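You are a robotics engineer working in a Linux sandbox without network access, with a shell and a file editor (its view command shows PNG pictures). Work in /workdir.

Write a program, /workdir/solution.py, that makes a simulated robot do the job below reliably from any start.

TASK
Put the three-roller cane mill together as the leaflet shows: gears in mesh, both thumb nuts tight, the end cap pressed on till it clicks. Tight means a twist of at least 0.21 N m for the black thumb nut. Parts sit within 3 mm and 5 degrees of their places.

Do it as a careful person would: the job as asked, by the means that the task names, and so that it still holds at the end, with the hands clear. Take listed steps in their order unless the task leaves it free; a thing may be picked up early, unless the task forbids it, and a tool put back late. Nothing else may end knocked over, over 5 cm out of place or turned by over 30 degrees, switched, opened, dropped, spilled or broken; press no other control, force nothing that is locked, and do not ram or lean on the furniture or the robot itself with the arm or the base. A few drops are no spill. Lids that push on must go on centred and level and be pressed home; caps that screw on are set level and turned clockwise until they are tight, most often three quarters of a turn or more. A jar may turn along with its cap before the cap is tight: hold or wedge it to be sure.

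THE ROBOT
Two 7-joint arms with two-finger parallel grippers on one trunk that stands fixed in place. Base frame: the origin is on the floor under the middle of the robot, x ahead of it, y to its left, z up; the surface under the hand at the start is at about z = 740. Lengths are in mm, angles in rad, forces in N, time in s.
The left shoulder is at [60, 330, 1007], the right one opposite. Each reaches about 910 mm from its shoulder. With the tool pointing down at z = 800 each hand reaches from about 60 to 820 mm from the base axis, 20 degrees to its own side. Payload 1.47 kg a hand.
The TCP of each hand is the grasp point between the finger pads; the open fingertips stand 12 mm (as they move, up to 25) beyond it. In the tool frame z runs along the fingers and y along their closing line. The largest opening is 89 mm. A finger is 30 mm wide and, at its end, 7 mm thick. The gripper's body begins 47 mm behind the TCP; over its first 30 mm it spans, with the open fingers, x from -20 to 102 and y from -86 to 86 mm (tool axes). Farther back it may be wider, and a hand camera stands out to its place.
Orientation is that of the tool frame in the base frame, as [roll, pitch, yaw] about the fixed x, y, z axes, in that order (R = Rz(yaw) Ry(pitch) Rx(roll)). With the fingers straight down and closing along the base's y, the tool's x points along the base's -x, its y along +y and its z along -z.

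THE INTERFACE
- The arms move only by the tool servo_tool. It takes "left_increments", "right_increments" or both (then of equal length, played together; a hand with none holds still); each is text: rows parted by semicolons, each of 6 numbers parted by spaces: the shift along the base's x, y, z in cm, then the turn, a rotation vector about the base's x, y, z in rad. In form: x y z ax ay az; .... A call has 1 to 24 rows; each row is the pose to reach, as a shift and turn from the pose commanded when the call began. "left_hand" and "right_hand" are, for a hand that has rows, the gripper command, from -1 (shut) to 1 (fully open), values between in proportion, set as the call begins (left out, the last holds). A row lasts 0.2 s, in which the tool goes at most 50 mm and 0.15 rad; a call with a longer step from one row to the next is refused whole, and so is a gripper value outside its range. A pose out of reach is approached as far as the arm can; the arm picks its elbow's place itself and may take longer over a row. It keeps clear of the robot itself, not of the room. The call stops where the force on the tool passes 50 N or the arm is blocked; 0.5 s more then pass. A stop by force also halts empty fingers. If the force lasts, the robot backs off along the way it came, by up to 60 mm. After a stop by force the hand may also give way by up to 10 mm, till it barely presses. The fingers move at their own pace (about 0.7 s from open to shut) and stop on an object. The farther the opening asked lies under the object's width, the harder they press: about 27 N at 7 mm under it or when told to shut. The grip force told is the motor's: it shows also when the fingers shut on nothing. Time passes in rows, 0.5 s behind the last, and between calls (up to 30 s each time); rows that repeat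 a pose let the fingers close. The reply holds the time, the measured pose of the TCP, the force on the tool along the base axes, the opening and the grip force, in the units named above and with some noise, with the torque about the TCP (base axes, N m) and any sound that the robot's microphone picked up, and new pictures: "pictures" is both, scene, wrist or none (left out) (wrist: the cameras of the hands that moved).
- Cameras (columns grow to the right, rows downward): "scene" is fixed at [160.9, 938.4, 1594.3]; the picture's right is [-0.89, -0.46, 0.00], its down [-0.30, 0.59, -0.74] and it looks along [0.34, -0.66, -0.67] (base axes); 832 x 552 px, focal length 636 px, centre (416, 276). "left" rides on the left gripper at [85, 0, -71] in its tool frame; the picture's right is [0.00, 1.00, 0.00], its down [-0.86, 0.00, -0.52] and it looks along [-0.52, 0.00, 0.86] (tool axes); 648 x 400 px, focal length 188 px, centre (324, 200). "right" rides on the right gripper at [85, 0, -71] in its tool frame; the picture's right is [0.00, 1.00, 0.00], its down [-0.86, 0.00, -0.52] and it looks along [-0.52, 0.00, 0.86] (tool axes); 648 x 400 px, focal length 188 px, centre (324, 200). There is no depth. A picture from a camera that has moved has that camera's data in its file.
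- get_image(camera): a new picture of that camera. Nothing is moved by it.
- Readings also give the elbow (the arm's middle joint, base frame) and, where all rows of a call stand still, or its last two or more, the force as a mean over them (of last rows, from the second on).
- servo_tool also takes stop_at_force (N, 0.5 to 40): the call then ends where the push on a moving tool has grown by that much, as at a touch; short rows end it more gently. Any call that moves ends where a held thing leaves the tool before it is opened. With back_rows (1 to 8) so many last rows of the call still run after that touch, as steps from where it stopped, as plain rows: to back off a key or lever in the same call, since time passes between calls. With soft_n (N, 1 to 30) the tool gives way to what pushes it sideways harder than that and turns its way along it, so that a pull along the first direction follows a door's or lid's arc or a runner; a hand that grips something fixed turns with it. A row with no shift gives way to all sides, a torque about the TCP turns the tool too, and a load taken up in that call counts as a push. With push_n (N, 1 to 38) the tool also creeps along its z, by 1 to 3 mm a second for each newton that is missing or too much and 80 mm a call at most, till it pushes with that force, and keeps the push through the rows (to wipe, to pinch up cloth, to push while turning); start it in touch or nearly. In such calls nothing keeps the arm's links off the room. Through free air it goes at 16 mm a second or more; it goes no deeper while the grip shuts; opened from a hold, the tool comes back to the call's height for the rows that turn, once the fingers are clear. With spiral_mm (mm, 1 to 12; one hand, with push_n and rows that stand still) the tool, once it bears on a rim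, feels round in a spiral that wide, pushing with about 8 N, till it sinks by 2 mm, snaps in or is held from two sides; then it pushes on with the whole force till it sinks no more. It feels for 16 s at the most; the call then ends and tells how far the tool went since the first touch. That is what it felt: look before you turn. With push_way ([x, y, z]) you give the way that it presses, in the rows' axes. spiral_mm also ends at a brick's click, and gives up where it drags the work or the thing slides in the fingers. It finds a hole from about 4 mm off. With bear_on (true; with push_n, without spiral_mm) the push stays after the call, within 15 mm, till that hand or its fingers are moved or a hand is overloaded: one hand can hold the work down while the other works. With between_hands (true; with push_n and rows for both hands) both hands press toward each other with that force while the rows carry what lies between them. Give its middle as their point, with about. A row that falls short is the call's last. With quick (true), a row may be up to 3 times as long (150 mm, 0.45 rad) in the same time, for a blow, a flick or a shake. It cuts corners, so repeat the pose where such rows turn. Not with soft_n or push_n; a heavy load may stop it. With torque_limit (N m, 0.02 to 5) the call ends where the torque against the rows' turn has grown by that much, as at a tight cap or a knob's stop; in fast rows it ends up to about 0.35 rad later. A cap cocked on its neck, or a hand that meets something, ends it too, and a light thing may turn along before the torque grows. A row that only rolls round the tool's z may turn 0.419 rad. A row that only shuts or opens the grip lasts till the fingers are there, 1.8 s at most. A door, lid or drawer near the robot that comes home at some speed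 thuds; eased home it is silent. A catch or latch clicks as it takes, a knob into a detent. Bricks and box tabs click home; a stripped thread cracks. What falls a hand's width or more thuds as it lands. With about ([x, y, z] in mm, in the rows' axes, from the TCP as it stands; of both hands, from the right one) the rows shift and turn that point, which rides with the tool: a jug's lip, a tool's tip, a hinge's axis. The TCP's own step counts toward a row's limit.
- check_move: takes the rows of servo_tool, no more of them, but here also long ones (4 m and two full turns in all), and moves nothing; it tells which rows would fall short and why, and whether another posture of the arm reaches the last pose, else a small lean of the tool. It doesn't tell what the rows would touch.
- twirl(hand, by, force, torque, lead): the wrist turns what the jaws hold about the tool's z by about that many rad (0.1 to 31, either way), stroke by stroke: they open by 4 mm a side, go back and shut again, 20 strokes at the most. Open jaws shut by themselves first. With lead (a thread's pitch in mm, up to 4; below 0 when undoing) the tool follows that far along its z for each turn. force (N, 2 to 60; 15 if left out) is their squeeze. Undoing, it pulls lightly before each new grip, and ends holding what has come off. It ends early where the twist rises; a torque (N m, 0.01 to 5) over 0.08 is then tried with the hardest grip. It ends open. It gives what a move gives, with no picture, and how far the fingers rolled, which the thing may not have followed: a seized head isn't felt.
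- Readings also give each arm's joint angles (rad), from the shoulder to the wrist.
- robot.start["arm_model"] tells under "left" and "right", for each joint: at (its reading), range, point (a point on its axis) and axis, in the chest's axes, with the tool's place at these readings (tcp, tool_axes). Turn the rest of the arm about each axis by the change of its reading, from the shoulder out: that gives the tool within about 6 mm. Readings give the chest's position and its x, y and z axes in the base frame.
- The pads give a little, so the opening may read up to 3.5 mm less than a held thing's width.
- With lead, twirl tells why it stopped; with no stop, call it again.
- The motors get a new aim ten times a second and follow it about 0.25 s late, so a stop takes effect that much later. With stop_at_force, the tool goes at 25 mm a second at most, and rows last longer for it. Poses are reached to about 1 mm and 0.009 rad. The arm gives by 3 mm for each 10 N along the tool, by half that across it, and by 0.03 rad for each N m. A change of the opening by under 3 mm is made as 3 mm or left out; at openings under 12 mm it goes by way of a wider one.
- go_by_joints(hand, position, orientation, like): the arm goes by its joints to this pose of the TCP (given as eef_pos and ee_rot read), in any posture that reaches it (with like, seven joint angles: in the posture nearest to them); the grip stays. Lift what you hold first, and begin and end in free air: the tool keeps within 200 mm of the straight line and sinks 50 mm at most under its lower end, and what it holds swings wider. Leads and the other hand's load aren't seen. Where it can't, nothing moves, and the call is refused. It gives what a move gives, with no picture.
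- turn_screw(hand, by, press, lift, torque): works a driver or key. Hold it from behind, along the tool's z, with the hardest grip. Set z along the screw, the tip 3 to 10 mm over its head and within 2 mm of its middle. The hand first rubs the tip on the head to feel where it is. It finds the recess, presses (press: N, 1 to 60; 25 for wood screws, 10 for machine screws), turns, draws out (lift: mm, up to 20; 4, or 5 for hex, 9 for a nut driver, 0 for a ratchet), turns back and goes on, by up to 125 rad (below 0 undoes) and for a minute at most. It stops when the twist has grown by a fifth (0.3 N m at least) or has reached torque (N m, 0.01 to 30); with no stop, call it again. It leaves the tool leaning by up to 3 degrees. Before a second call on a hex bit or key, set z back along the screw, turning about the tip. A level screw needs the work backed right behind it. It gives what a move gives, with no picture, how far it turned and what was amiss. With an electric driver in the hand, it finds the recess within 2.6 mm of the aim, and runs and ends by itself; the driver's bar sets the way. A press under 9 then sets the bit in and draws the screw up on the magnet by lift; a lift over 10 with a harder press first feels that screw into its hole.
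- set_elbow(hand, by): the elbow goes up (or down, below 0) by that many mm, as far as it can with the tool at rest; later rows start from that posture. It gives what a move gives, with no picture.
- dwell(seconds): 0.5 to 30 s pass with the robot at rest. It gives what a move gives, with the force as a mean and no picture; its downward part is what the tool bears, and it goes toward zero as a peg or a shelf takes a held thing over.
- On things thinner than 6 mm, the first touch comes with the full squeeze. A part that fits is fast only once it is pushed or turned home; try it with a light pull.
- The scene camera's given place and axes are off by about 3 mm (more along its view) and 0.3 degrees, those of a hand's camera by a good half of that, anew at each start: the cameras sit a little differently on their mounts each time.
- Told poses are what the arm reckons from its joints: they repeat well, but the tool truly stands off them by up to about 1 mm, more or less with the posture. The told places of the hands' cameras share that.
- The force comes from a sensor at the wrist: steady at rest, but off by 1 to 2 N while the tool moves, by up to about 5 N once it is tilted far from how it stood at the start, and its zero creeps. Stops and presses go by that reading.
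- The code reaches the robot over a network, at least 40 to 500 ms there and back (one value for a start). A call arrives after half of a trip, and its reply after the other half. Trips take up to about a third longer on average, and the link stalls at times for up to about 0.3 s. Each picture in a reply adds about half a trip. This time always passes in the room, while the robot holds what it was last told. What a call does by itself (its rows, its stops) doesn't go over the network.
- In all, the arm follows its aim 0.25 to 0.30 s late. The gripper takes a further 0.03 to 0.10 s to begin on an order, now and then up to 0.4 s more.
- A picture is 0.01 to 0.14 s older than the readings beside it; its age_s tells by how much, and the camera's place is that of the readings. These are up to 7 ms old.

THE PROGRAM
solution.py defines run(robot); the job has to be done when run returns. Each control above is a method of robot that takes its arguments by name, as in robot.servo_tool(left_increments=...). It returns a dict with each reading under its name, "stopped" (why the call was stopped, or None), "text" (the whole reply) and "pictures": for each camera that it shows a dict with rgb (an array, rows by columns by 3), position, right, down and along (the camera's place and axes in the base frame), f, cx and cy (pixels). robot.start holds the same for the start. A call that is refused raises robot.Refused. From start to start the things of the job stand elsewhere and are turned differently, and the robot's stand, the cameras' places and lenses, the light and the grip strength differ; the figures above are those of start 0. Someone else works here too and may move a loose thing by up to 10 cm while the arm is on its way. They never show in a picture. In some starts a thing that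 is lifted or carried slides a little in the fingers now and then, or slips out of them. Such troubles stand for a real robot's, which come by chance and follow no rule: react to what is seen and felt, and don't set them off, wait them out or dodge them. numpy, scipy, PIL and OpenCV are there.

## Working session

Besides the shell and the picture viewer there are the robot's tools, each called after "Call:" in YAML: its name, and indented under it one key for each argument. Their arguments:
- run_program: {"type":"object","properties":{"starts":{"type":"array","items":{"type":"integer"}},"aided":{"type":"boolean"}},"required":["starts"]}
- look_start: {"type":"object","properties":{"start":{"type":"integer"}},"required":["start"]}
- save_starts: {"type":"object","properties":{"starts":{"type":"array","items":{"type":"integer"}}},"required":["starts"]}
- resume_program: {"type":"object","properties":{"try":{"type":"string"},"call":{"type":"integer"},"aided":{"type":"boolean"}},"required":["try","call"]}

Start 0 reads:
clock: 0.0
left_eef_pos: [402.3, 228.9, 1085.2]
left_ee_rot: [3.141, 0.0, -3.141]
left_force: [0.0, 0.0, 0.0]
left_torque: [0.0, 0.0, 0.0]
left_opening: 88.8
left_gripper_force: 0.0
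left_joint angles: [0.63, -0.429, -0.269, 2.1, -0.112, 1.457, -2.744]
left_elbow: [7.1, 385.9, 1295.0]
right_eef_pos: [360.4, -151.7, 1134.5]
right_ee_rot: [3.141, 0.0, -3.14]
right_force: [0.0, 0.0, 0.0]
right_torque: [0.0, 0.0, 0.0]
right_opening: 88.8
right_gripper_force: 0.1
right_joint angles: [1.127, -0.461, -0.428, 1.953, -0.187, 1.613, -2.412]
right_elbow: [41.9, -419.0, 1290.9]
chest position: [0.2, -0.0, 1007.2]
chest axes: [[1.0, 0.0, 0.0], [0.0, 1.0, 0.0], [0.0, 0.0, 1.0]]
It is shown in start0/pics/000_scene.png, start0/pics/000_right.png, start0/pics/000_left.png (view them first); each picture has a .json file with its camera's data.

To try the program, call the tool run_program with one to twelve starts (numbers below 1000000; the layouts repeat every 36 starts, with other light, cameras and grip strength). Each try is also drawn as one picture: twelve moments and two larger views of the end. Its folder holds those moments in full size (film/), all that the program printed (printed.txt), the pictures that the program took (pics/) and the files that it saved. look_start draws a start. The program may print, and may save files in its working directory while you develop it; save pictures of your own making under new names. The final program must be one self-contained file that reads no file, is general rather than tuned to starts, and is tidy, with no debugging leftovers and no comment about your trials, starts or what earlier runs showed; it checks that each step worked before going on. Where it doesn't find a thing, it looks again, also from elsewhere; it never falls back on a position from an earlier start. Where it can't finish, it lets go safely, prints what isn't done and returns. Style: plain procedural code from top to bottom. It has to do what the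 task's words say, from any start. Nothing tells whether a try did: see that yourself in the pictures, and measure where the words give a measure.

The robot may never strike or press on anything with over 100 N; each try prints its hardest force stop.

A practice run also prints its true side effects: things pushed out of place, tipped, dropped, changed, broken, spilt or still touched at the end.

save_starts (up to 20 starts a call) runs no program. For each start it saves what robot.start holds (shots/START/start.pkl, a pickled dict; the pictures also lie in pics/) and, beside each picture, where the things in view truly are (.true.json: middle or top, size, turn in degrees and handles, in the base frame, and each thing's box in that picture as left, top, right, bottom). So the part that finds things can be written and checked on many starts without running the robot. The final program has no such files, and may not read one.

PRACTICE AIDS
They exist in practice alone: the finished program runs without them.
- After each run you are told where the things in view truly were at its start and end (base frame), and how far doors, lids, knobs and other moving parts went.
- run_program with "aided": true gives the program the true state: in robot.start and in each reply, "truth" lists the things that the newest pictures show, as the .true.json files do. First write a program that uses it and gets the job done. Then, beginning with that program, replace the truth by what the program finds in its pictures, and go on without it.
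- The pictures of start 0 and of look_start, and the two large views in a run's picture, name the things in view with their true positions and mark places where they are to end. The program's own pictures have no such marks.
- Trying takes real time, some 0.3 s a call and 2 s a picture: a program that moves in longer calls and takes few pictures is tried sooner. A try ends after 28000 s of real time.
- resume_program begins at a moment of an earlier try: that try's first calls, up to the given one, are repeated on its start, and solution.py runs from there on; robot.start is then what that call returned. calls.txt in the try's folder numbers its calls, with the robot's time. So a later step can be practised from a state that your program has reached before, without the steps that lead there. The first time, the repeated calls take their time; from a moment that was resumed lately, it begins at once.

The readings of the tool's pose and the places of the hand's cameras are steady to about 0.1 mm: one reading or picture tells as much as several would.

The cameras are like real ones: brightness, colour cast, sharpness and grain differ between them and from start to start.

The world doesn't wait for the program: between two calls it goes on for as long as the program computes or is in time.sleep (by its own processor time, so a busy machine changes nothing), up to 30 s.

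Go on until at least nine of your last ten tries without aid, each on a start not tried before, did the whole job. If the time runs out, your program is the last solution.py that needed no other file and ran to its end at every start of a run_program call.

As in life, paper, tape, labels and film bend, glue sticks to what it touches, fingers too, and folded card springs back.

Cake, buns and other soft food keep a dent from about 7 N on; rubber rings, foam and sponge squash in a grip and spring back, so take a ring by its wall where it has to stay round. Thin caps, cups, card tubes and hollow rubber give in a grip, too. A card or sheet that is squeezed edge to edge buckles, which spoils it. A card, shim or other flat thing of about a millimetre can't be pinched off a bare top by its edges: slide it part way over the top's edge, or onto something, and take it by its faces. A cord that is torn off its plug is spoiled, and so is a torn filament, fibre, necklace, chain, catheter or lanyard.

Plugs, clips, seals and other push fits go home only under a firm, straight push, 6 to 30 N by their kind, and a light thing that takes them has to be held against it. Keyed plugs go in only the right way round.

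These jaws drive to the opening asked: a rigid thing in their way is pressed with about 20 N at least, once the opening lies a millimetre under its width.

```bash
cd /workdir; ls -laR . | head -50; cat start0/pics/*.json
```

```text
.:
total 16
drwxr-xr-x  4 agent agent 4096 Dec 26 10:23 .
drwxr-xr-x 22 root  root  4096 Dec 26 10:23 ..
drwxr-xr-x  2 agent agent 4096 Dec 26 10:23 pics
drwxr-xr-x  3 agent agent 4096 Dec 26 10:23 start0

./pics:
total 8
drwxr-xr-x 2 agent agent 4096 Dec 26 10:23 .
drwxr-xr-x 4 agent agent 4096 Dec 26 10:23 ..

./start0:
total 12
drwxr-xr-x 3 agent agent 4096 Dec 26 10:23 .
drwxr-xr-x 4 agent agent 4096 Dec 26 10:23 ..
drwxr-xr-x 2 agent agent 4096 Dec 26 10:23 pics

./start0/pics:
total 1360
drwxr-xr-x 2 agent agent   4096 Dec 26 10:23 .
drwxr-xr-x 3 agent agent   4096 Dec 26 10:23 ..
-rw-r--r-- 1 agent agent    189 Jan  1  1970 000_left.json
-rw-r--r-- 1 agent agent 372598 Jan  1  1970 000_left.png
-rw-r--r-- 1 agent agent    193 Jan  1  1970 000_right.json
-rw-r--r-- 1 agent agent 394226 Jan  1  1970 000_right.png
-rw-r--r-- 1 agent agent    196 Jan  1  1970 000_scene.json
-rw-r--r-- 1 agent agent 599142 Jan  1  1970 000_scene.png
{"position": [318.0, 229.4, 1156.6], "right": [0.0012, 1.0, -0.0], "down": [0.8553, -0.001, 0.518], "along": [0.518, -0.0006, -0.8553], "f": 187.5, "cx": 324.0, "cy": 200.0, "age_s": 0.106}{"position": [275.2, -151.0, 1204.7], "right": [-0.0011, 1.0, 0.0002], "down": [0.8551, 0.0008, 0.5185], "along": [0.5185, 0.0007, -0.8551], "f": 187.5, "cx": 324.0, "cy": 200.0, "age_s": 0.12}{"position": [160.9, 938.4, 1594.3], "right": [-0.8901, -0.4558, 0.0], "down": [-0.3045, 0.5946, -0.7441], "along": [0.3391, -0.6624, -0.668], "f": 635.7, "cx": 416.0, "cy": 276.0, "age_s": 0.102}
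```

View /workdir/start0/pics/000_scene.png

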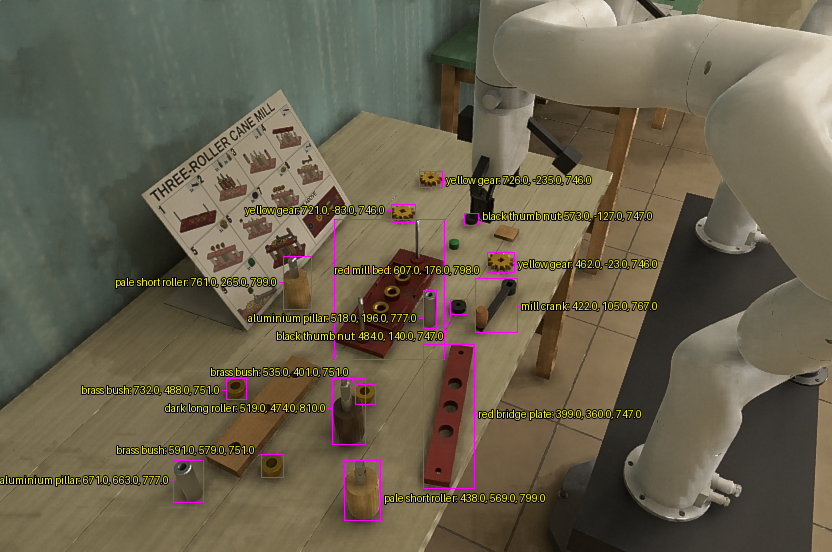

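View /workdir/start0/pics/000_right.png

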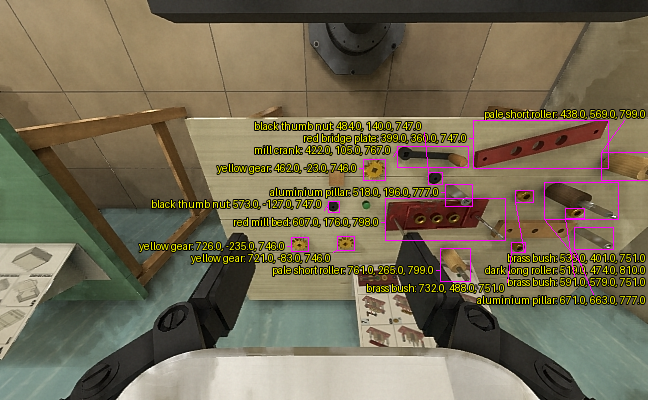

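View /workdir/start0/pics/000_left.png

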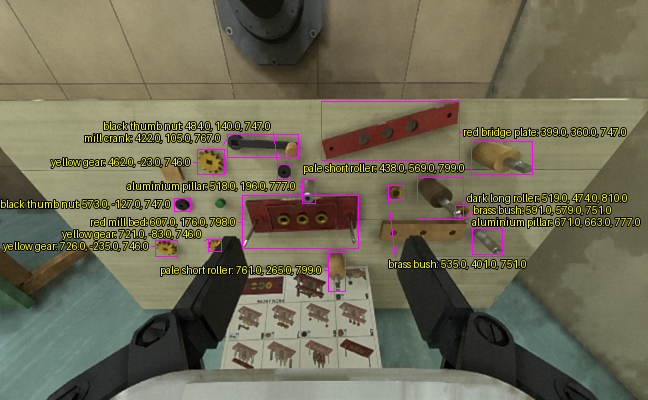

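Call:
save_starts:
  starts: [0,1,2,3,4,5,6,7,8,9,10,11,12,13,14,15,16,17,18,19]

```text
shots/0: start.pkl, pics/000_scene.true.json, pics/000_right.true.json, pics/000_left.true.json
shots/1: start.pkl, pics/000_scene.true.json, pics/000_right.true.json, pics/000_left.true.json
shots/2: start.pkl, pics/000_scene.true.json, pics/000_right.true.json, pics/000_left.true.json
shots/3: start.pkl, pics/000_scene.true.json, pics/000_right.true.json, pics/000_left.true.json
shots/4: start.pkl, pics/000_scene.true.json, pics/000_right.true.json, pics/000_left.true.json
shots/5: start.pkl, pics/000_scene.true.json, pics/000_right.true.json, pics/000_left.true.json
shots/6: start.pkl, pics/000_scene.true.json, pics/000_right.true.json, pics/000_left.true.json
shots/7: start.pkl, pics/000_scene.true.json, pics/000_right.true.json, pics/000_left.true.json
shots/8: start.pkl, pics/000_scene.true.json, pics/000_right.true.json, pics/000_left.true.json
shots/9: start.pkl, pics/000_scene.true.json, pics/000_right.true.json, pics/000_left.true.json
shots/10: start.pkl, pics/000_scene.true.json, pics/000_right.true.json, pics/000_left.true.json
shots/11: start.pkl, pics/000_scene.true.json, pics/000_right.true.json, pics/000_left.true.json
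shots/12: start.pkl, pics/000_scene.true.json, pics/000_right.true.json, pics/000_left.true.json
shots/13: start.pkl, pics/000_scene.true.json, pics/000_right.true.json, pics/000_left.true.json
shots/14: start.pkl, pics/000_scene.true.json, pics/000_right.true.json, pics/000_left.true.json
shots/15: start.pkl, pics/000_scene.true.json, pics/000_right.true.json, pics/000_left.true.json
shots/16: start.pkl, pics/000_scene.true.json, pics/000_right.true.json, pics/000_left.true.json
shots/17: start.pkl, pics/000_scene.true.json, pics/000_right.true.json, pics/000_left.true.json
shots/18: start.pkl, pics/000_scene.true.json, pics/000_right.true.json, pics/000_left.true.json
shots/19: start.pkl, pics/000_scene.true.json, pics/000_right.true.json, pics/000_left.true.json
```

```bash
cd /workdir; ls -R . | head -60; nproc; free -g; python3 -c "import cv2, scipy, numpy, sys; print(cv2.__version__, scipy.__version__, numpy.__version__, sys.version)"; pip list 2>/dev/null
```

```text
.:
pics
shots
start0

./pics:

./shots:
0
1
10
11
12
13
14
15
16
17
18
19
2
3
4
5
6
7
8
9

./shots/0:
pics
start.pkl

./shots/0/pics:
000_left.json
000_left.png
000_left.true.json
000_right.json
000_right.png
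000_right.true.json
000_scene.json
000_scene.png
000_scene.true.json

./shots/1:
pics
start.pkl

./shots/1/pics:
000_left.json
000_left.png
000_left.true.json
000_right.json
000_right.png
000_right.true.json
000_scene.json
000_scene.png
000_scene.true.json

./shots/10:
2
               total        used        free      shared  buff/cache   available
Mem:               3           0           3           0           0           3
Swap:              0           0           0
4.12.0 1.16.1 2.3.5 3.13.15 (main, Aug  5 2026, 12:25:43) [GCC 15.3.0]
```

Call:
save_starts:
  starts: [20,21,22,23,24,25,26,27,28,29,30,31,32,33,34,35]

```text
shots/20: start.pkl, pics/000_scene.true.json, pics/000_right.true.json, pics/000_left.true.json
shots/21: start.pkl, pics/000_scene.true.json, pics/000_right.true.json, pics/000_left.true.json
shots/22: start.pkl, pics/000_scene.true.json, pics/000_right.true.json, pics/000_left.true.json
shots/23: start.pkl, pics/000_scene.true.json, pics/000_right.true.json, pics/000_left.true.json
shots/24: start.pkl, pics/000_scene.true.json, pics/000_right.true.json, pics/000_left.true.json
shots/25: start.pkl, pics/000_scene.true.json, pics/000_right.true.json, pics/000_left.true.json
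shots/26: start.pkl, pics/000_scene.true.json, pics/000_right.true.json, pics/000_left.true.json
shots/27: start.pkl, pics/000_scene.true.json, pics/000_right.true.json, pics/000_left.true.json
shots/28: start.pkl, pics/000_scene.true.json, pics/000_right.true.json, pics/000_left.true.json
shots/29: start.pkl, pics/000_scene.true.json, pics/000_right.true.json, pics/000_left.true.json
shots/30: start.pkl, pics/000_scene.true.json, pics/000_right.true.json, pics/000_left.true.json
shots/31: start.pkl, pics/000_scene.true.json, pics/000_right.true.json, pics/000_left.true.json
shots/32: start.pkl, pics/000_scene.true.json, pics/000_right.true.json, pics/000_left.true.json
shots/33: start.pkl, pics/000_scene.true.json, pics/000_right.true.json, pics/000_left.true.json
shots/34: start.pkl, pics/000_scene.true.json, pics/000_right.true.json, pics/000_left.true.json
shots/35: start.pkl, pics/000_scene.true.json, pics/000_right.true.json, pics/000_left.true.json
```

```bash
cd /workdir; cat shots/0/pics/000_scene.true.json; echo; cat shots/0/pics/000_left.true.json; python3 -c "
import pickle
d=pickle.load(open('shots/0/start.pkl','rb'))
for k,v in d.items():
    if k!='pictures': print(k,v)
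print({k:{a:(b.shape if a=='rgb' else b) for a,b in v.items()} for k,v in d['pictures'].items()})
"; python3 -m pip list 2>/dev/null; which gcc g++ cc
```

```text
{"time_s": 0.0, "things": [{"name": "red mill bed", "centre": [607.0, 176.0, 798.0], "size": [280.0, 100.0, 116.0], "yaw": -87.0, "tilt": 0, "foot_top_z": [740.0, 856.0], "box": [334, 219, 444, 359]}, {"name": "pale short roller", "centre": [438.0, 569.0, 799.0], "size": [46.0, 46.0, 119.0], "yaw": -66.0, "tilt": 0, "foot_top_z": [740.0, 859.0], "box": [344, 460, 380, 520]}, {"name": "brass bush", "centre": [535.0, 401.0, 751.0], "size": [32.0, 32.0, 22.0], "yaw": 171.0, "tilt": 0, "foot_top_z": [740.0, 762.0], "box": [355, 384, 375, 404]}, {"name": "yellow gear", "centre": [462.0, -23.0, 746.0], "size": [55.0, 55.0, 12.0], "yaw": 160.0, "tilt": 0, "foot_top_z": [740.0, 752.0], "box": [487, 252, 514, 272]}, {"name": "dark long roller", "centre": [519.0, 474.0, 810.0], "size": [46.0, 46.0, 140.0], "yaw": 20.0, "tilt": 0, "foot_top_z": [740.0, 880.0], "box": [332, 378, 365, 444]}, {"name": "brass bush", "centre": [591.0, 579.0, 751.0], "size": [32.0, 32.0, 22.0], "yaw": -174.0, "tilt": 0, "foot_top_z": [740.0, 762.0], "box": [261, 454, 283, 477]}, {"name": "yellow gear", "centre": [721.0, -83.0, 746.0], "size": [55.0, 55.0, 12.0], "yaw": 147.0, "tilt": 0, "foot_top_z": [740.0, 752.0], "box": [391, 204, 415, 222]}, {"name": "pale short roller", "centre": [761.0, 265.0, 799.0], "size": [46.0, 46.0, 119.0], "yaw": 178.0, "tilt": 0, "foot_top_z": [740.0, 859.0], "box": [283, 256, 311, 309]}, {"name": "brass bush", "centre": [732.0, 488.0, 751.0], "size": [32.0, 32.0, 22.0], "yaw": 123.0, "tilt": 0, "foot_top_z": [740.0, 762.0], "box": [226, 378, 246, 399]}, {"name": "yellow gear", "centre": [726.0, -235.0, 746.0], "size":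 [55.0, 55.0, 12.0], "yaw": -122.0, "tilt": 0, "foot_top_z": [740.0, 752.0], "box": [419, 171, 442, 187]}, {"name": "aluminium pillar", "centre": [518.0, 196.0, 777.0], "size": [24.0, 24.0, 74.0], "yaw": -143.0, "tilt": 0, "foot_top_z": [740.0, 814.0], "box": [423, 290, 436, 328]}, {"name": "aluminium pillar", "centre": [671.0, 663.0, 777.0], "size": [24.0, 24.0, 74.0], "yaw": -87.0, "tilt": 0, "foot_top_z": [740.0, 814.0], "box": [173, 460, 203, 502]}, {"name": "red bridge plate", "centre": [399.0, 360.0, 747.0], "size": [270.0, 40.0, 14.0], "yaw": 106.0, "tilt": 0, "foot_top_z": [740.0, 754.0], "box": [423, 344, 474, 488]}, {"name": "mill crank", "centre": [422.0, 105.0, 767.0], "size": [146.0, 30.0, 62.0], "yaw": 85.0, "tilt": 5, "foot_top_z": [730.0, 804.0], "box": [475, 278, 517, 332]}, {"name": "black thumb nut", "centre": [484.0, 140.0, 747.0], "size": [32.0, 32.0, 15.0], "yaw": -32.0, "tilt": 0, "foot_top_z": [740.0, 755.0], "box": [450, 299, 467, 314]}, {"name": "black thumb nut", "centre": [573.0, -127.0, 747.0], "size": [32.0, 32.0, 15.0], "yaw": 101.0, "tilt": 0, "foot_top_z": [740.0, 755.0], "box": [464, 213, 478, 225]}]}
{"time_s": 0.0, "things": [{"name": "red mill bed", "centre": [607.0, 176.0, 798.0], "size": [280.0, 100.0, 116.0], "yaw": -87.0, "tilt": 0, "foot_top_z": [740.0, 856.0], "box": [242, 195, 358, 248]}, {"name": "pale short roller", "centre": [438.0, 569.0, 799.0], "size": [46.0, 46.0, 119.0], "yaw": -66.0, "tilt": 0, "foot_top_z": [740.0, 859.0], "box": [471, 141, 532, 174]}, {"name": "brass bush", "centre": [535.0, 401.0, 751.0], "size": [32.0, 32.0, 22.0], "yaw": 171.0, "tilt": 0, "foot_top_z": [740.0, 762.0], "box": [388, 185, 403, 199]}, {"name": "yellow gear", "centre": [462.0, -23.0, 746.0], "size": [55.0, 55.0, 12.0], "yaw": 160.0, "tilt":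 0, "foot_top_z": [740.0, 752.0], "box": [197, 149, 224, 174]}, {"name": "dark long roller", "centre": [519.0, 474.0, 810.0], "size": [46.0, 46.0, 140.0], "yaw": 20.0, "tilt": 0, "foot_top_z": [740.0, 880.0], "box": [417, 177, 463, 219]}, {"name": "brass bush", "centre": [591.0, 579.0, 751.0], "size": [32.0, 32.0, 22.0], "yaw": -174.0, "tilt": 0, "foot_top_z": [740.0, 762.0], "box": [455, 205, 469, 217]}, {"name": "yellow gear", "centre": [721.0, -83.0, 746.0], "size": [55.0, 55.0, 12.0], "yaw": 147.0, "tilt": 0, "foot_top_z": [740.0, 752.0], "box": [208, 239, 221, 251]}, {"name": "pale short roller", "centre": [761.0, 265.0, 799.0], "size": [46.0, 46.0, 119.0], "yaw": 178.0, "tilt": 0, "foot_top_z": [740.0, 859.0], "box": [328, 252, 345, 291]}, {"name": "brass bush", "centre": [732.0, 488.0, 751.0], "size": [32.0, 32.0, 22.0], "yaw": 123.0, "tilt": 0, "foot_top_z": [740.0, 762.0]}, {"name": "yellow gear", "centre": [726.0, -235.0, 746.0], "size": [55.0, 55.0, 12.0], "yaw": -122.0, "tilt": 0, "foot_top_z": [740.0, 752.0], "box": [155, 240, 177, 256]}, {"name": "aluminium pillar", "centre": [518.0, 196.0, 777.0], "size": [24.0, 24.0, 74.0], "yaw": -143.0, "tilt": 0, "foot_top_z": [740.0, 814.0], "box": [302, 179, 315, 203]}, {"name": "aluminium pillar", "centre": [671.0, 663.0, 777.0], "size": [24.0, 24.0, 74.0], "yaw": -87.0, "tilt": 0, "foot_top_z": [740.0, 814.0], "box": [472, 228, 502, 254]}, {"name": "red bridge plate", "centre": [399.0, 360.0, 747.0], "size": [270.0, 40.0, 14.0], "yaw": 106.0, "tilt": 0, "foot_top_z": [740.0, 754.0], "box": [321, 101, 459, 160]}, {"name": "mill crank", "centre": [422.0, 105.0, 767.0], "size": [146.0, 30.0, 62.0], "yaw": 85.0, "tilt": 5, "foot_top_z": [730.0, 804.0], "box": [227, 134, 298, 157]}, {"name": "black thumb nut", "centre":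 [484.0, 140.0, 747.0], "size": [32.0, 32.0, 15.0], "yaw": -32.0, "tilt": 0, "foot_top_z": [740.0, 755.0], "box": [277, 164, 291, 179]}, {"name": "black thumb nut", "centre": [573.0, -127.0, 747.0], "size": [32.0, 32.0, 15.0], "yaw": 101.0, "tilt": 0, "foot_top_z": [740.0, 755.0], "box": [174, 198, 190, 211]}]}stopped None
text clock: 0.0
left_eef_pos: [402.3, 228.9, 1085.2]
left_ee_rot: [3.141, 0.0, -3.141]
left_force: [0.0, 0.0, 0.0]
left_torque: [0.0, 0.0, 0.0]
left_opening: 88.8
left_gripper_force: 0.0
left_joint angles: [0.63, -0.429, -0.269, 2.1, -0.112, 1.457, -2.744]
left_elbow: [7.1, 385.9, 1295.0]
right_eef_pos: [360.4, -151.7, 1134.5]
right_ee_rot: [3.141, 0.0, -3.14]
right_force: [0.0, 0.0, 0.0]
right_torque: [0.0, 0.0, 0.0]
right_opening: 88.8
right_gripper_force: 0.1
right_joint angles: [1.127, -0.461, -0.428, 1.953, -0.187, 1.613, -2.412]
right_elbow: [41.9, -419.0, 1290.9]
chest position: [0.2, -0.0, 1007.2]
chest axes: [[1.0, 0.0, 0.0], [0.0, 1.0, 0.0], [0.0, 0.0, 1.0]]
clock 0.0
left_eef_pos [402.3, 228.9, 1085.2]
left_ee_rot [3.141, 0.0, -3.141]
left_force [0.0, 0.0, 0.0]
left_torque [0.0, 0.0, 0.0]
left_opening 88.8
left_gripper_force 0.0
left_joint angles [0.63, -0.429, -0.269, 2.1, -0.112, 1.457, -2.744]
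left_elbow [7.1, 385.9, 1295.0]
right_eef_pos [360.4, -151.7, 1134.5]
right_ee_rot [3.141, 0.0, -3.14]
right_force [0.0, 0.0, 0.0]
right_torque [0.0, 0.0, 0.0]
right_opening 88.8
right_gripper_force 0.1
right_joint angles [1.127, -0.461, -0.428, 1.953, -0.187, 1.613, -2.412]
right_elbow [41.9, -419.0, 1290.9]
chest position [0.2, -0.0, 1007.2]
chest axes [[1.0, 0.0, 0.0], [0.0, 1.0, 0.0], [0.0, 0.0, 1.0]]
arm_model {'left': {'at': [0.63094, -0.42865, -0.26861, 2.10015, -0.11118, 1.457, -2.74348], 'range': [[-3.05433, 3.05433], [-2.02458, 2.05949], [-3.05433, 3.05433], [-0.05236, 3.15905], [-3.05433, 3.05433], [-1.65806, 3.10669], [-3.05433, 3.05433]], 'point': [[60.0, 330.0, 0.0], [60.0, 330.0, 0.0], [-38.3, 401.8, 266.5], [7.1, 385.9, 287.5], [332.1, 258.5, 325.2], [332.1, 258.5, 325.2], [402.2, 229.0, 228.2]], 'axis': [[0.0, 0.0, -1.0], [0.5899, 0.8075, 0.0], [0.3356, -0.2452, -0.9095], [0.3738, 0.9209, -0.1103], [-0.9158, 0.3853, 0.1135], [0.3878, 0.9217, -0.0001], [0.0, 0.0001, 1.0]], 'slides': [False, False, False, False, False, False, False], 'tcp': [402.2, 229.0, 78.4], 'tool_axes': [[-1.0, 0.0002, 0.0], [0.0002, 1.0, -0.0001], [0.0, -0.0001, -1.0]]}, 'right': {'at': [1.12678, -0.46164, -0.42708, 1.95302, -0.18605, 1.61234, -2.4117], 'range': [[-3.05433, 3.05433], [-2.02458, 2.05949], [-3.05433, 3.05433], [-0.05236, 3.15905], [-3.05433, 3.05433], [-1.65806, 3.10669], [-3.05433, 3.05433]], 'point': [[60.0, -330.0, 0.0], [60.0, -330.0, 0.0], [3.9, -447.8, 262.3], [42.0, -418.5, 283.6], [303.7, -202.7, 374.2], [303.7, -202.7, 374.2], [360.3, -151.9, 277.2]], 'axis': [[0.0, 0.0, 1.0], [-0.903, 0.4296, 0.0], [-0.1913, -0.4022, 0.8953], [-0.6625, 0.7259, 0.1845], [0.7433, 0.6676, 0.0422], [-0.6682, 0.744, -0.0003], [0.0007, 0.0002, -1.0]], 'slides': [False, False, False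, False, False, False, False], 'tcp': [360.4, -151.8, 127.4], 'tool_axes': [[-1.0, -0.002, -0.0007], [-0.002, 1.0, 0.0002], [0.0007, 0.0002, -1.0]]}}
{'scene': {'position': array([ 160.9,  938.4, 1594.3]), 'right': array([-0.8901, -0.4558,  0.    ]), 'down': array([-0.3045,  0.5946, -0.7441]), 'along': array([ 0.3391, -0.6624, -0.668 ]), 'f': 635.7, 'cx': 416.0, 'cy': 276.0, 'age_s': 0.102, 'rgb': (552, 832, 3)}, 'right': {'position': array([ 275.2, -151. , 1204.7]), 'right': array([-1.1e-03,  1.0e+00,  2.0e-04]), 'down': array([8.551e-01, 8.000e-04, 5.185e-01]), 'along': array([ 5.185e-01,  7.000e-04, -8.551e-01]), 'f': 187.5, 'cx': 324.0, 'cy': 200.0, 'age_s': 0.12, 'rgb': (400, 648, 3)}, 'left': {'position': array([ 318. ,  229.4, 1156.6]), 'right': array([ 0.0012,  1.    , -0.    ]), 'down': array([ 0.8553, -0.001 ,  0.518 ]), 'along': array([ 5.180e-01, -6.000e-04, -8.553e-01]), 'f': 187.5, 'cx': 324.0, 'cy': 200.0, 'age_s': 0.106, 'rgb': (400, 648, 3)}}which: no gcc in (/usr/local/sbin:/usr/local/bin:/usr/sbin:/usr/bin:/sbin:/bin)
which: no g++ in (/usr/local/sbin:/usr/local/bin:/usr/sbin:/usr/bin:/sbin:/bin)
which: no cc in (/usr/local/sbin:/usr/local/bin:/usr/sbin:/usr/bin:/sbin:/bin)
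```

View /workdir/shots/0/pics/000_scene.png

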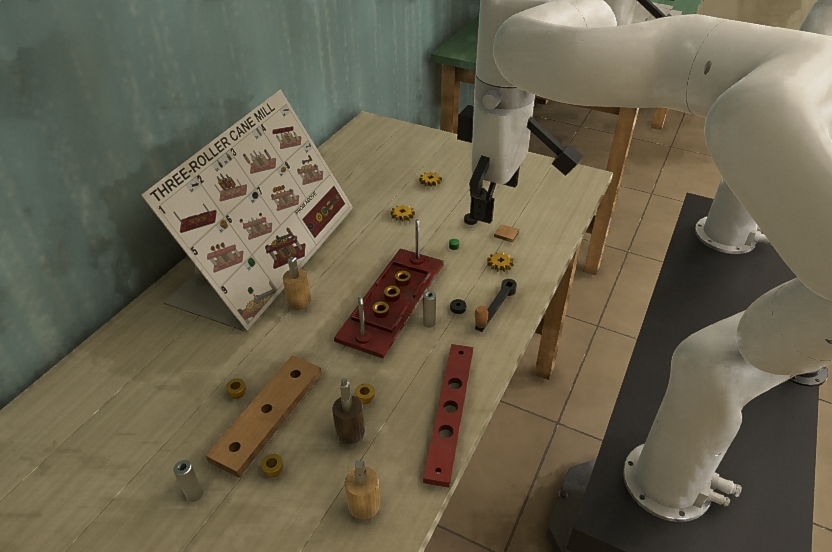

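```bash
cd /workdir; mkdir -p v; python3 -c "
from PIL import Image
for g in range(6):
    W=Image.new('RGB',(832*2,552*3))
    for i in range(6):
        W.paste(Image.open(f'shots/{g*6+i}/pics/000_scene.png'),((i%2)*832,(i//2)*552))
    W.save(f'v/sc{g}.png')
im=Image.open('shots/0/pics/000_scene.png').crop((130,80,370,340)).resize((1200,1300),Image.LANCZOS); im.save('v/leaf.png')
"
python3 - <<'E'
import json,collections
for s in range(36):
    T={}
    for c in ['scene','left','right']:
        for t in json.load(open(f'/workdir/shots/{s}/pics/000_{c}.true.json'))['things']:
            T[(t['name'],tuple(t['centre']))]=t
    print(s,len(T),[ (k[0].split()[-1],)+tuple(int(x) for x in k[1])+(int(t['yaw']),) for k,t in T.items() if 'bed' in k[0] or 'crank' in k[0] or 'plate' in k[0] or 'cap' in k[0]])
E
```

```text
0 16 [('bed', 607, 176, 798, -87), ('plate', 399, 360, 747, 106), ('crank', 422, 105, 767, 85)]
1 16 [('bed', 617, 52, 798, -7), ('plate', 576, 210, 747, -173), ('crank', 540, -114, 767, -92)]
2 16 [('bed', 599, 206, 798, -92), ('plate', 403, 40, 747, -81), ('crank', 496, 73, 767, 75)]
3 16 [('bed', 532, 103, 798, -89), ('plate', 413, 115, 747, -88), ('crank', 417, -73, 767, 175)]
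4 16 [('bed', 593, 194, 798, -89), ('plate', 369, 315, 747, -89), ('crank', 416, 52, 767, 45)]
5 16 [('bed', 577, 124, 798, -80), ('plate', 442, 131, 747, 86), ('crank', 503, -159, 771, -56)]
6 16 [('bed', 540, 250, 798, -90), ('plate', 396, 220, 747, -65), ('crank', 418, -53, 771, -101)]
7 16 [('bed', 531, 297, 798, -96), ('plate', 379, 292, 747, -92), ('crank', 413, 60, 767, -14)]
8 16 [('bed', 537, 124, 798, -86), ('plate', 409, 122, 747, -87), ('crank', 329, -13, 767, -71)]
9 16 [('bed', 583, 158, 798, -94), ('plate', 466, 197, 747, -87), ('crank', 724, 122, 767, 63)]
10 16 [('bed', 640, 256, 798, -107), ('plate', 436, 345, 747, 55), ('crank', 432, -57, 771, -89)]
11 16 [('bed', 507, 126, 798, -90), ('plate', 415, 150, 747, -90), ('crank', 344, 76, 767, -85)]
12 16 [('bed', 618, 141, 798, -89), ('plate', 489, 142, 747, -76), ('crank', 743, -7, 767, 73)]
13 16 [('bed', 527, 230, 798, -92), ('plate', 393, 157, 747, 91), ('crank', 455, -24, 771, -92)]
14 16 [('bed', 698, 256, 798, 5), ('plate', 502, 226, 747, -86), ('crank', 528, -118, 771, -91)]
15 16 [('bed', 476, 287, 798, -90), ('plate', 367, 342, 747, -94), ('crank', 343, 40, 767, -1)]
16 16 [('bed', 549, 172, 798, -82), ('plate', 345, 293, 747, 84), ('crank', 545, -173, 767, 88)]
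17 16 [('bed', 568, 264, 798, -84), ('plate', 440, 314, 747, -99), ('crank', 513, 41, 767, -6)]
18 16 [('bed', 535, 151, 798, 91), ('plate', 415, 235, 747, -104), ('crank', 479, -126, 771, -63)]
19 16 [('bed', 540, 250, 798, -90), ('plate', 413, 249, 747, -72), ('crank', 483, -155, 767, 1)]
20 16 [('bed', 547, 204, 798, -86), ('plate', 340, 195, 747, -86), ('crank', 393, -28, 767, 152)]
21 16 [('bed', 549, 242, 798, -90), ('plate', 346, 157, 747, -102), ('crank', 436, 279, 767, -97)]
22 16 [('bed', 583, 207, 798, -91), ('plate', 476, 209, 747, -88), ('crank', 515, -253, 767, -169)]
23 16 [('bed', 543, 277, 798, -90), ('plate', 329, 108, 747, 98), ('crank', 536, 28, 767, -128)]
24 16 [('bed', 603, 78, 798, -85), ('plate', 411, 341, 747, -87), ('crank', 535, -154, 771, -63)]
25 16 [('bed', 532, 228, 798, -91), ('plate', 359, 237, 747, -92), ('crank', 674, -83, 767, -6)]
26 16 [('bed', 609, 273, 798, -78), ('plate', 741, 284, 747, 97), ('crank', 444, 135, 767, -9)]
27 16 [('bed', 583, 143, 798, -92), ('plate', 474, 140, 747, -91), ('crank', 458, -76, 767, 38)]
28 16 [('bed', 410, 179, 798, -90), ('plate', 314, 185, 747, -94), ('crank', 414, -130, 771, -115)]
29 16 [('bed', 631, 216, 798, -89), ('plate', 540, 288, 747, -90), ('crank', 555, 28, 767, 8)]
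30 16 [('bed', 530, 131, 798, 165), ('plate', 319, 280, 747, -79), ('crank', 498, -88, 767, -7)]
31 16 [('bed', 590, 250, 798, -90), ('plate', 465, 250, 747, -90), ('crank', 482, -40, 771, -66)]
32 16 [('bed', 529, 265, 798, -96), ('plate', 418, 279, 747, -95), ('crank', 518, -37, 771, -111)]
33 16 [('bed', 581, 293, 798, -92), ('plate', 453, 306, 747, -93), ('crank', 396, 77, 767, -95)]
34 16 [('bed', 609, 279, 798, 133), ('plate', 402, 320, 747, -83), ('crank', 548, -70, 767, 64)]
35 16 [('bed', 589, 206, 798, -92), ('plate', 435, 254, 747, -73), ('crank', 621, -83, 767, 89)]
```

View /workdir/v/sc0.png

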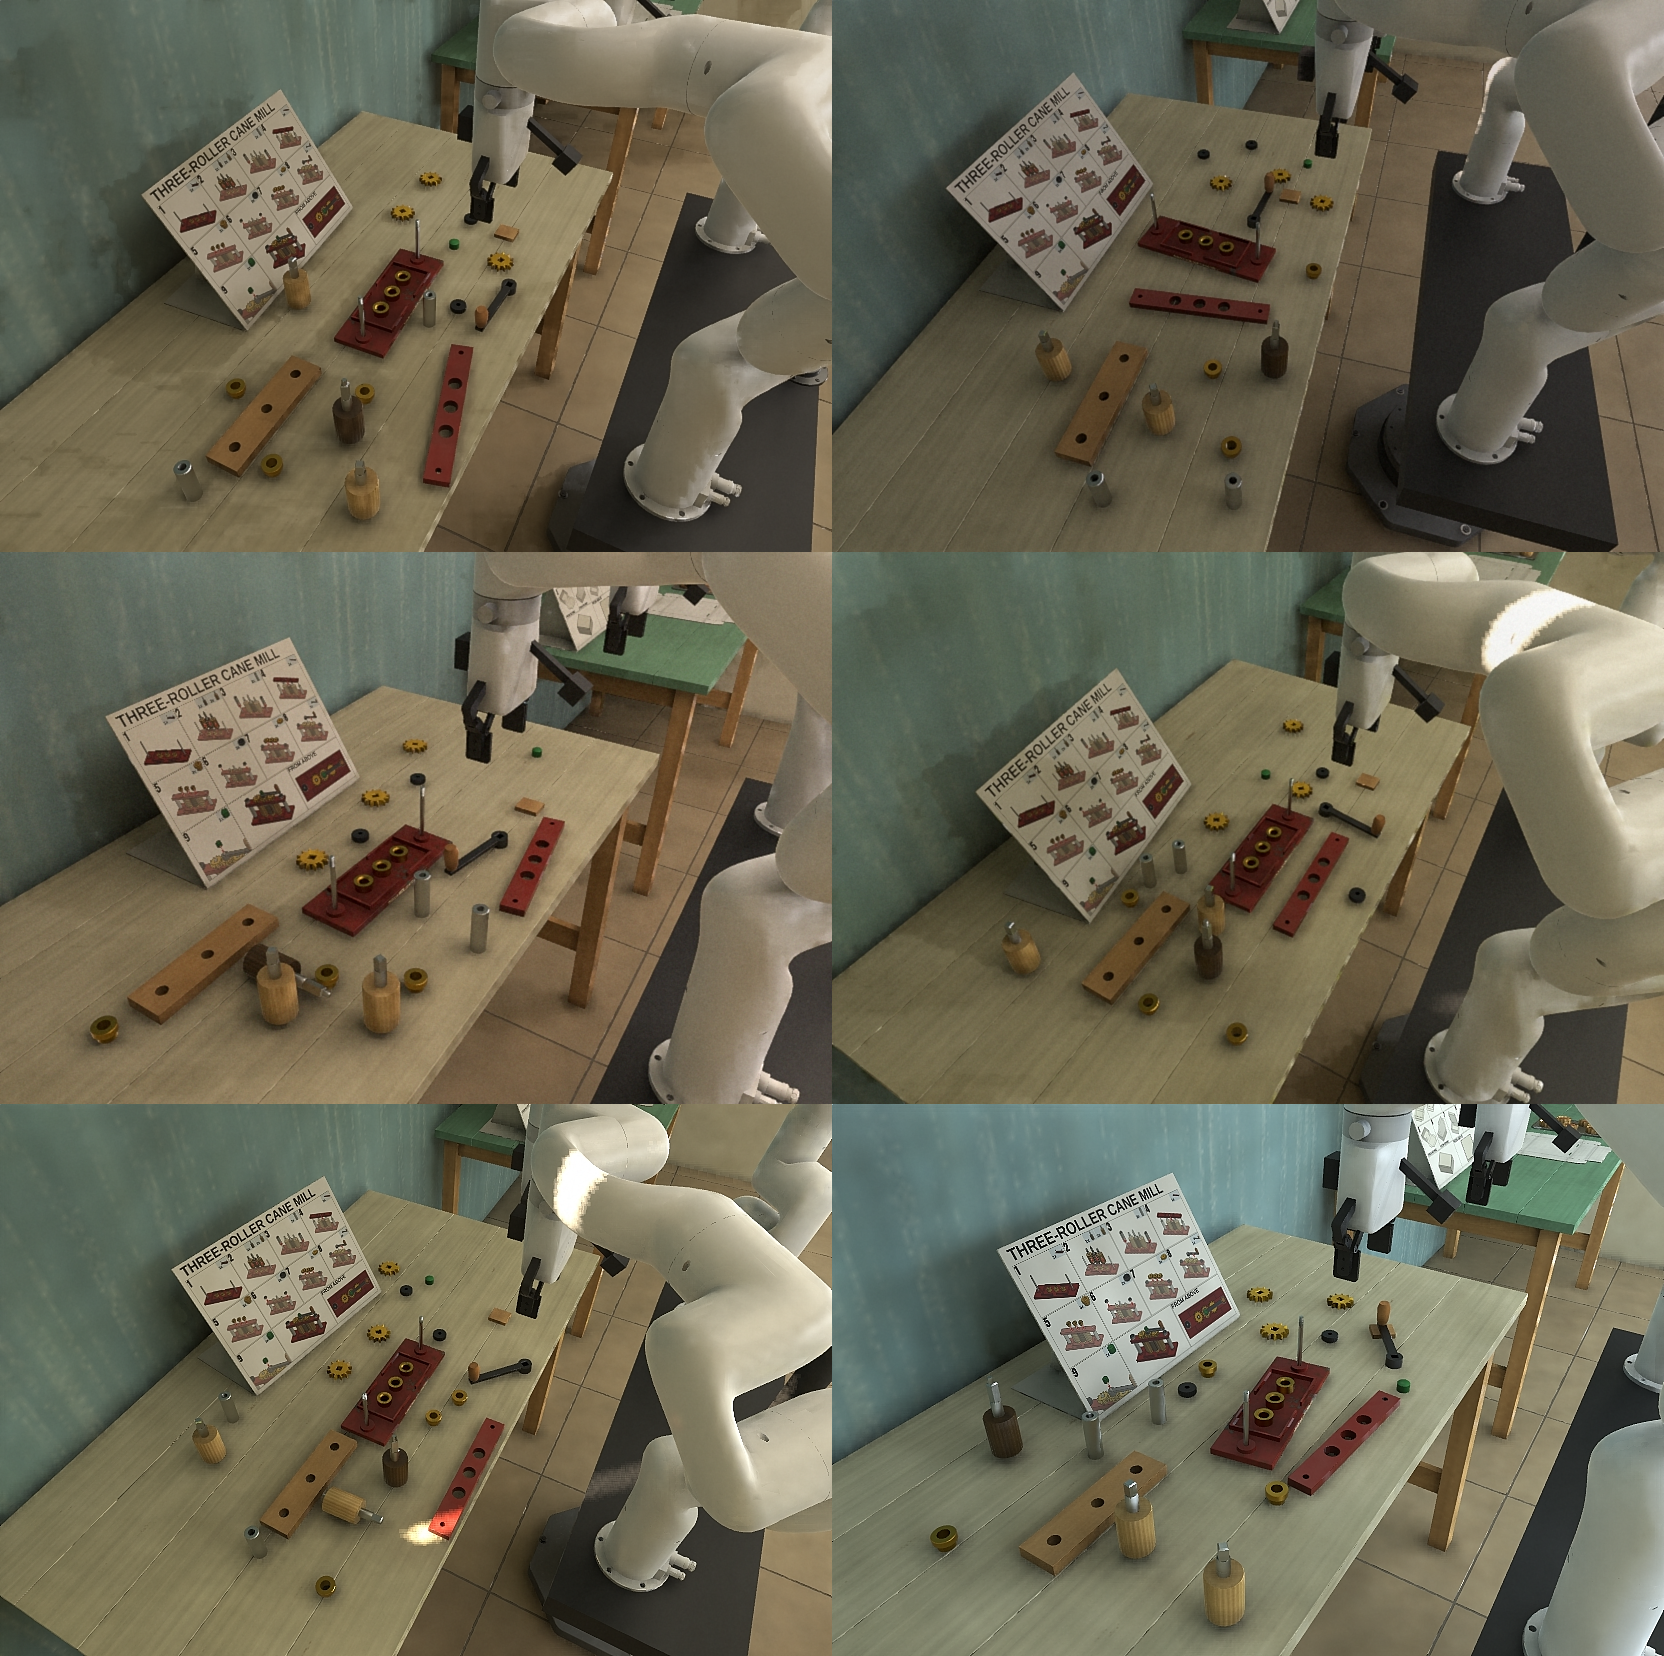

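View /workdir/v/leaf.png

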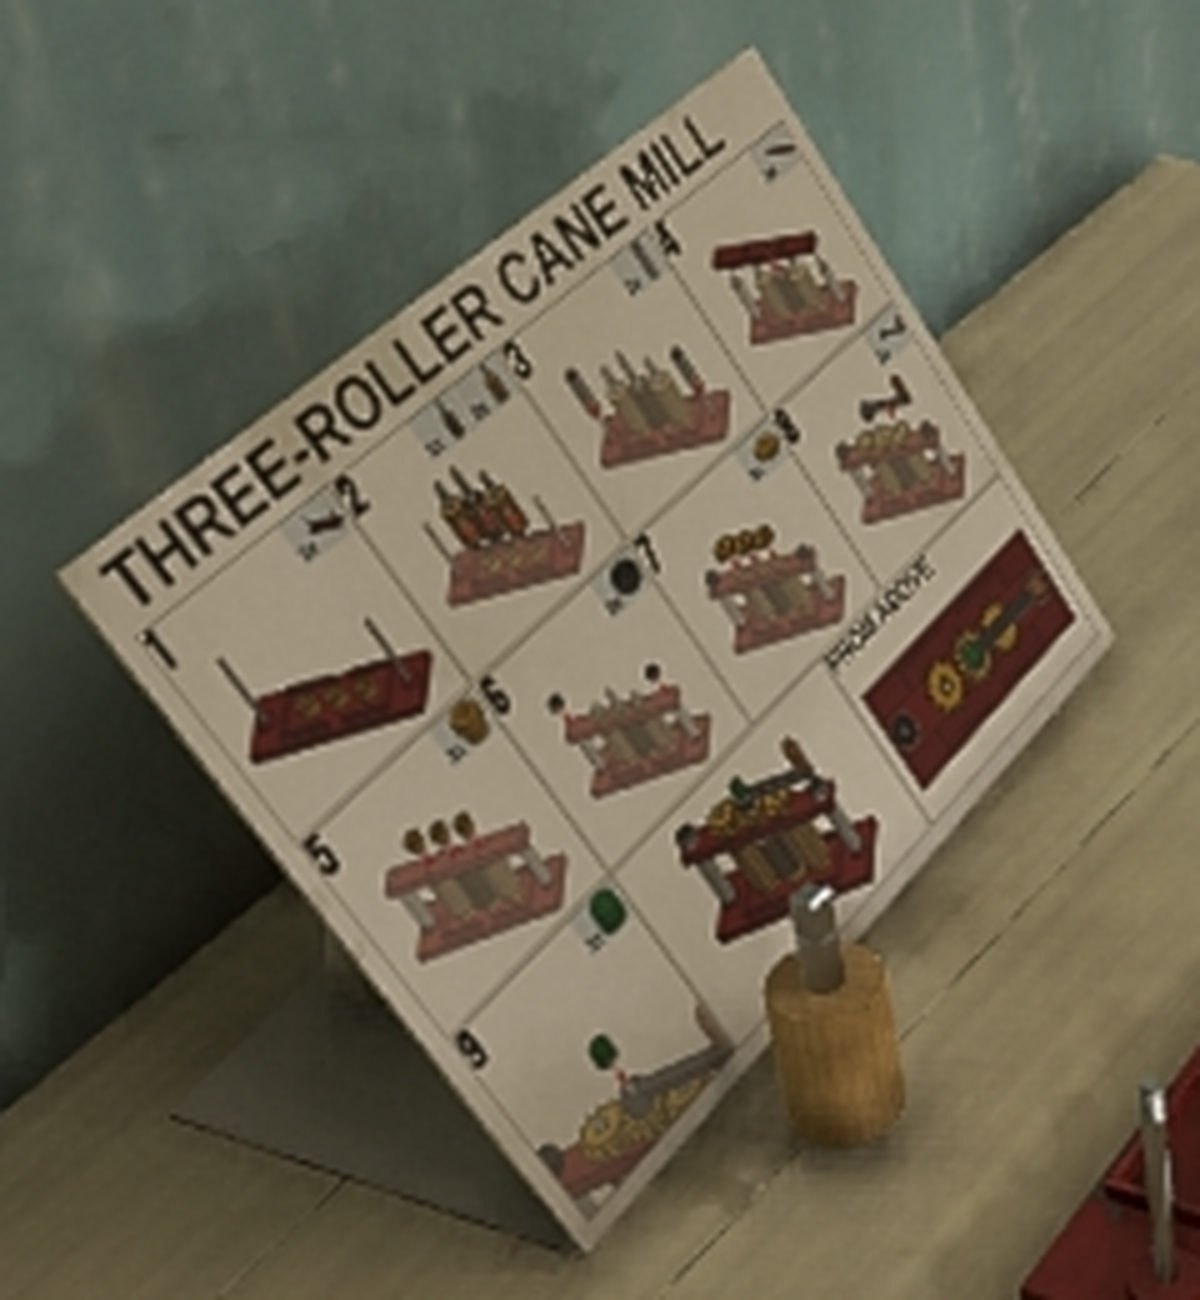

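```bash
cd /workdir; python3 - <<'E'
import json,collections
import numpy as np
R=collections.defaultdict(list)
for s in range(36):
    T={}
    for c in ['scene','left','right']:
        for t in json.load(open(f'/workdir/shots/{s}/pics/000_{c}.true.json'))['things']:
            T[(t['name'],tuple(t['centre']))]=t
    for k,t in T.items():
        R[k[0]].append(t['centre']+[t['tilt']])
        if t['tilt']>1 and 'crank' not in k[0]: print(s,t)
    
for k,v in R.items():
    v=np.array(v); print(k,len(v),v.min(0),v.max(0), sorted(set(v[:,2])))
E
```

```text
2 {'name': 'dark long roller', 'centre': [571.0, 470.0, 763.0], 'size': [46.0, 46.0, 140.0], 'yaw': -89.0, 'tilt': 90, 'foot_top_z': [732.0, 794.0], 'box': [535, 193, 580, 240]}
4 {'name': 'pale short roller', 'centre': [520.0, 485.0, 763.0], 'size': [46.0, 46.0, 119.0], 'yaw': 93.0, 'tilt': 90, 'foot_top_z': [737.0, 789.0], 'box': [590, 146, 648, 203]}
6 {'name': 'pale short roller', 'centre': [507.0, 562.0, 763.0], 'size': [46.0, 46.0, 119.0], 'yaw': -89.0, 'tilt': 90, 'foot_top_z': [734.0, 793.0], 'box': [576, 169, 623, 211]}
9 {'name': 'dark long roller', 'centre': [592.0, 440.0, 766.0], 'size': [46.0, 46.0, 140.0], 'yaw': -71.0, 'tilt': 87, 'foot_top_z': [739.0, 792.0], 'box': [553, 180, 592, 230]}
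10 {'name': 'dark long roller', 'centre': [769.0, 556.0, 763.0], 'size': [46.0, 46.0, 140.0], 'yaw': -85.0, 'tilt': 90, 'foot_top_z': [732.0, 794.0], 'box': [517, 245, 549, 279]}
10 {'name': 'pale short roller', 'centre': [535.0, 567.0, 763.0], 'size': [46.0, 46.0, 119.0], 'yaw': -89.0, 'tilt': 90, 'foot_top_z': [733.0, 793.0], 'box': [561, 176, 608, 220]}
11 {'name': 'pale short roller', 'centre': [645.0, 633.0, 763.0], 'size': [46.0, 46.0, 119.0], 'yaw': 177.0, 'tilt': 90, 'foot_top_z': [736.0, 789.0], 'box': [566, 224, 614, 240]}
14 {'name': 'pale short roller', 'centre': [786.0, 657.0, 763.0], 'size': [46.0, 46.0, 119.0], 'yaw': 165.0, 'tilt': 90, 'foot_top_z': [736.0, 789.0], 'box': [575, 253, 621, 274]}
20 {'name': 'dark long roller', 'centre': [729.0, 553.0, 763.0], 'size': [46.0, 46.0, 140.0], 'yaw': 90.0, 'tilt': 90, 'foot_top_z': [732.0, 794.0], 'box': [515, 227, 549, 262]}
26 {'name': 'dark long roller', 'centre': [773.0, 669.0, 763.0], 'size': [46.0, 46.0, 140.0], 'yaw': 98.0, 'tilt': 90, 'foot_top_z': [732.0, 794.0], 'box': [598, 241, 647, 280]}
31 {'name': 'pale short roller', 'centre': [777.0, 729.0, 763.0], 'size': [46.0, 46.0, 119.0], 'yaw': 153.0, 'tilt': 90, 'foot_top_z': [736.0, 789.0], 'box': [605, 247, 646, 271]}
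red mill bed 36 [410.  52. 798.   0.] [698. 297. 798.   0.] [np.float64(798.0)]
pale short roller 72 [267. 167. 763.   0.] [819. 729. 799.  90.] [np.float64(763.0), np.float64(799.0)]
brass bush 108 [235.  -7. 751.   0.] [822. 772. 751.   0.] [np.float64(751.0)]
yellow gear 108 [ 346. -349.  746.    0.] [815. 334. 746.   0.] [np.float64(746.0)]
dark long roller 36 [382. 112. 763.   0.] [857. 805. 810.  90.] [np.float64(763.0), np.float64(766.0), np.float64(810.0)]
aluminium pillar 72 [321. 152. 777.   0.] [850. 731. 777.   0.] [np.float64(777.0)]
red bridge plate 36 [314.  40. 747.   0.] [741. 360. 747.   0.] [np.float64(747.0)]
mill crank 36 [ 329. -253.  767.    0.] [743. 279. 771.   5.] [np.float64(767.0), np.float64(771.0)]
black thumb nut 72 [ 284. -345.  747.    0.] [819. 419. 747.   0.] [np.float64(747.0)]
```

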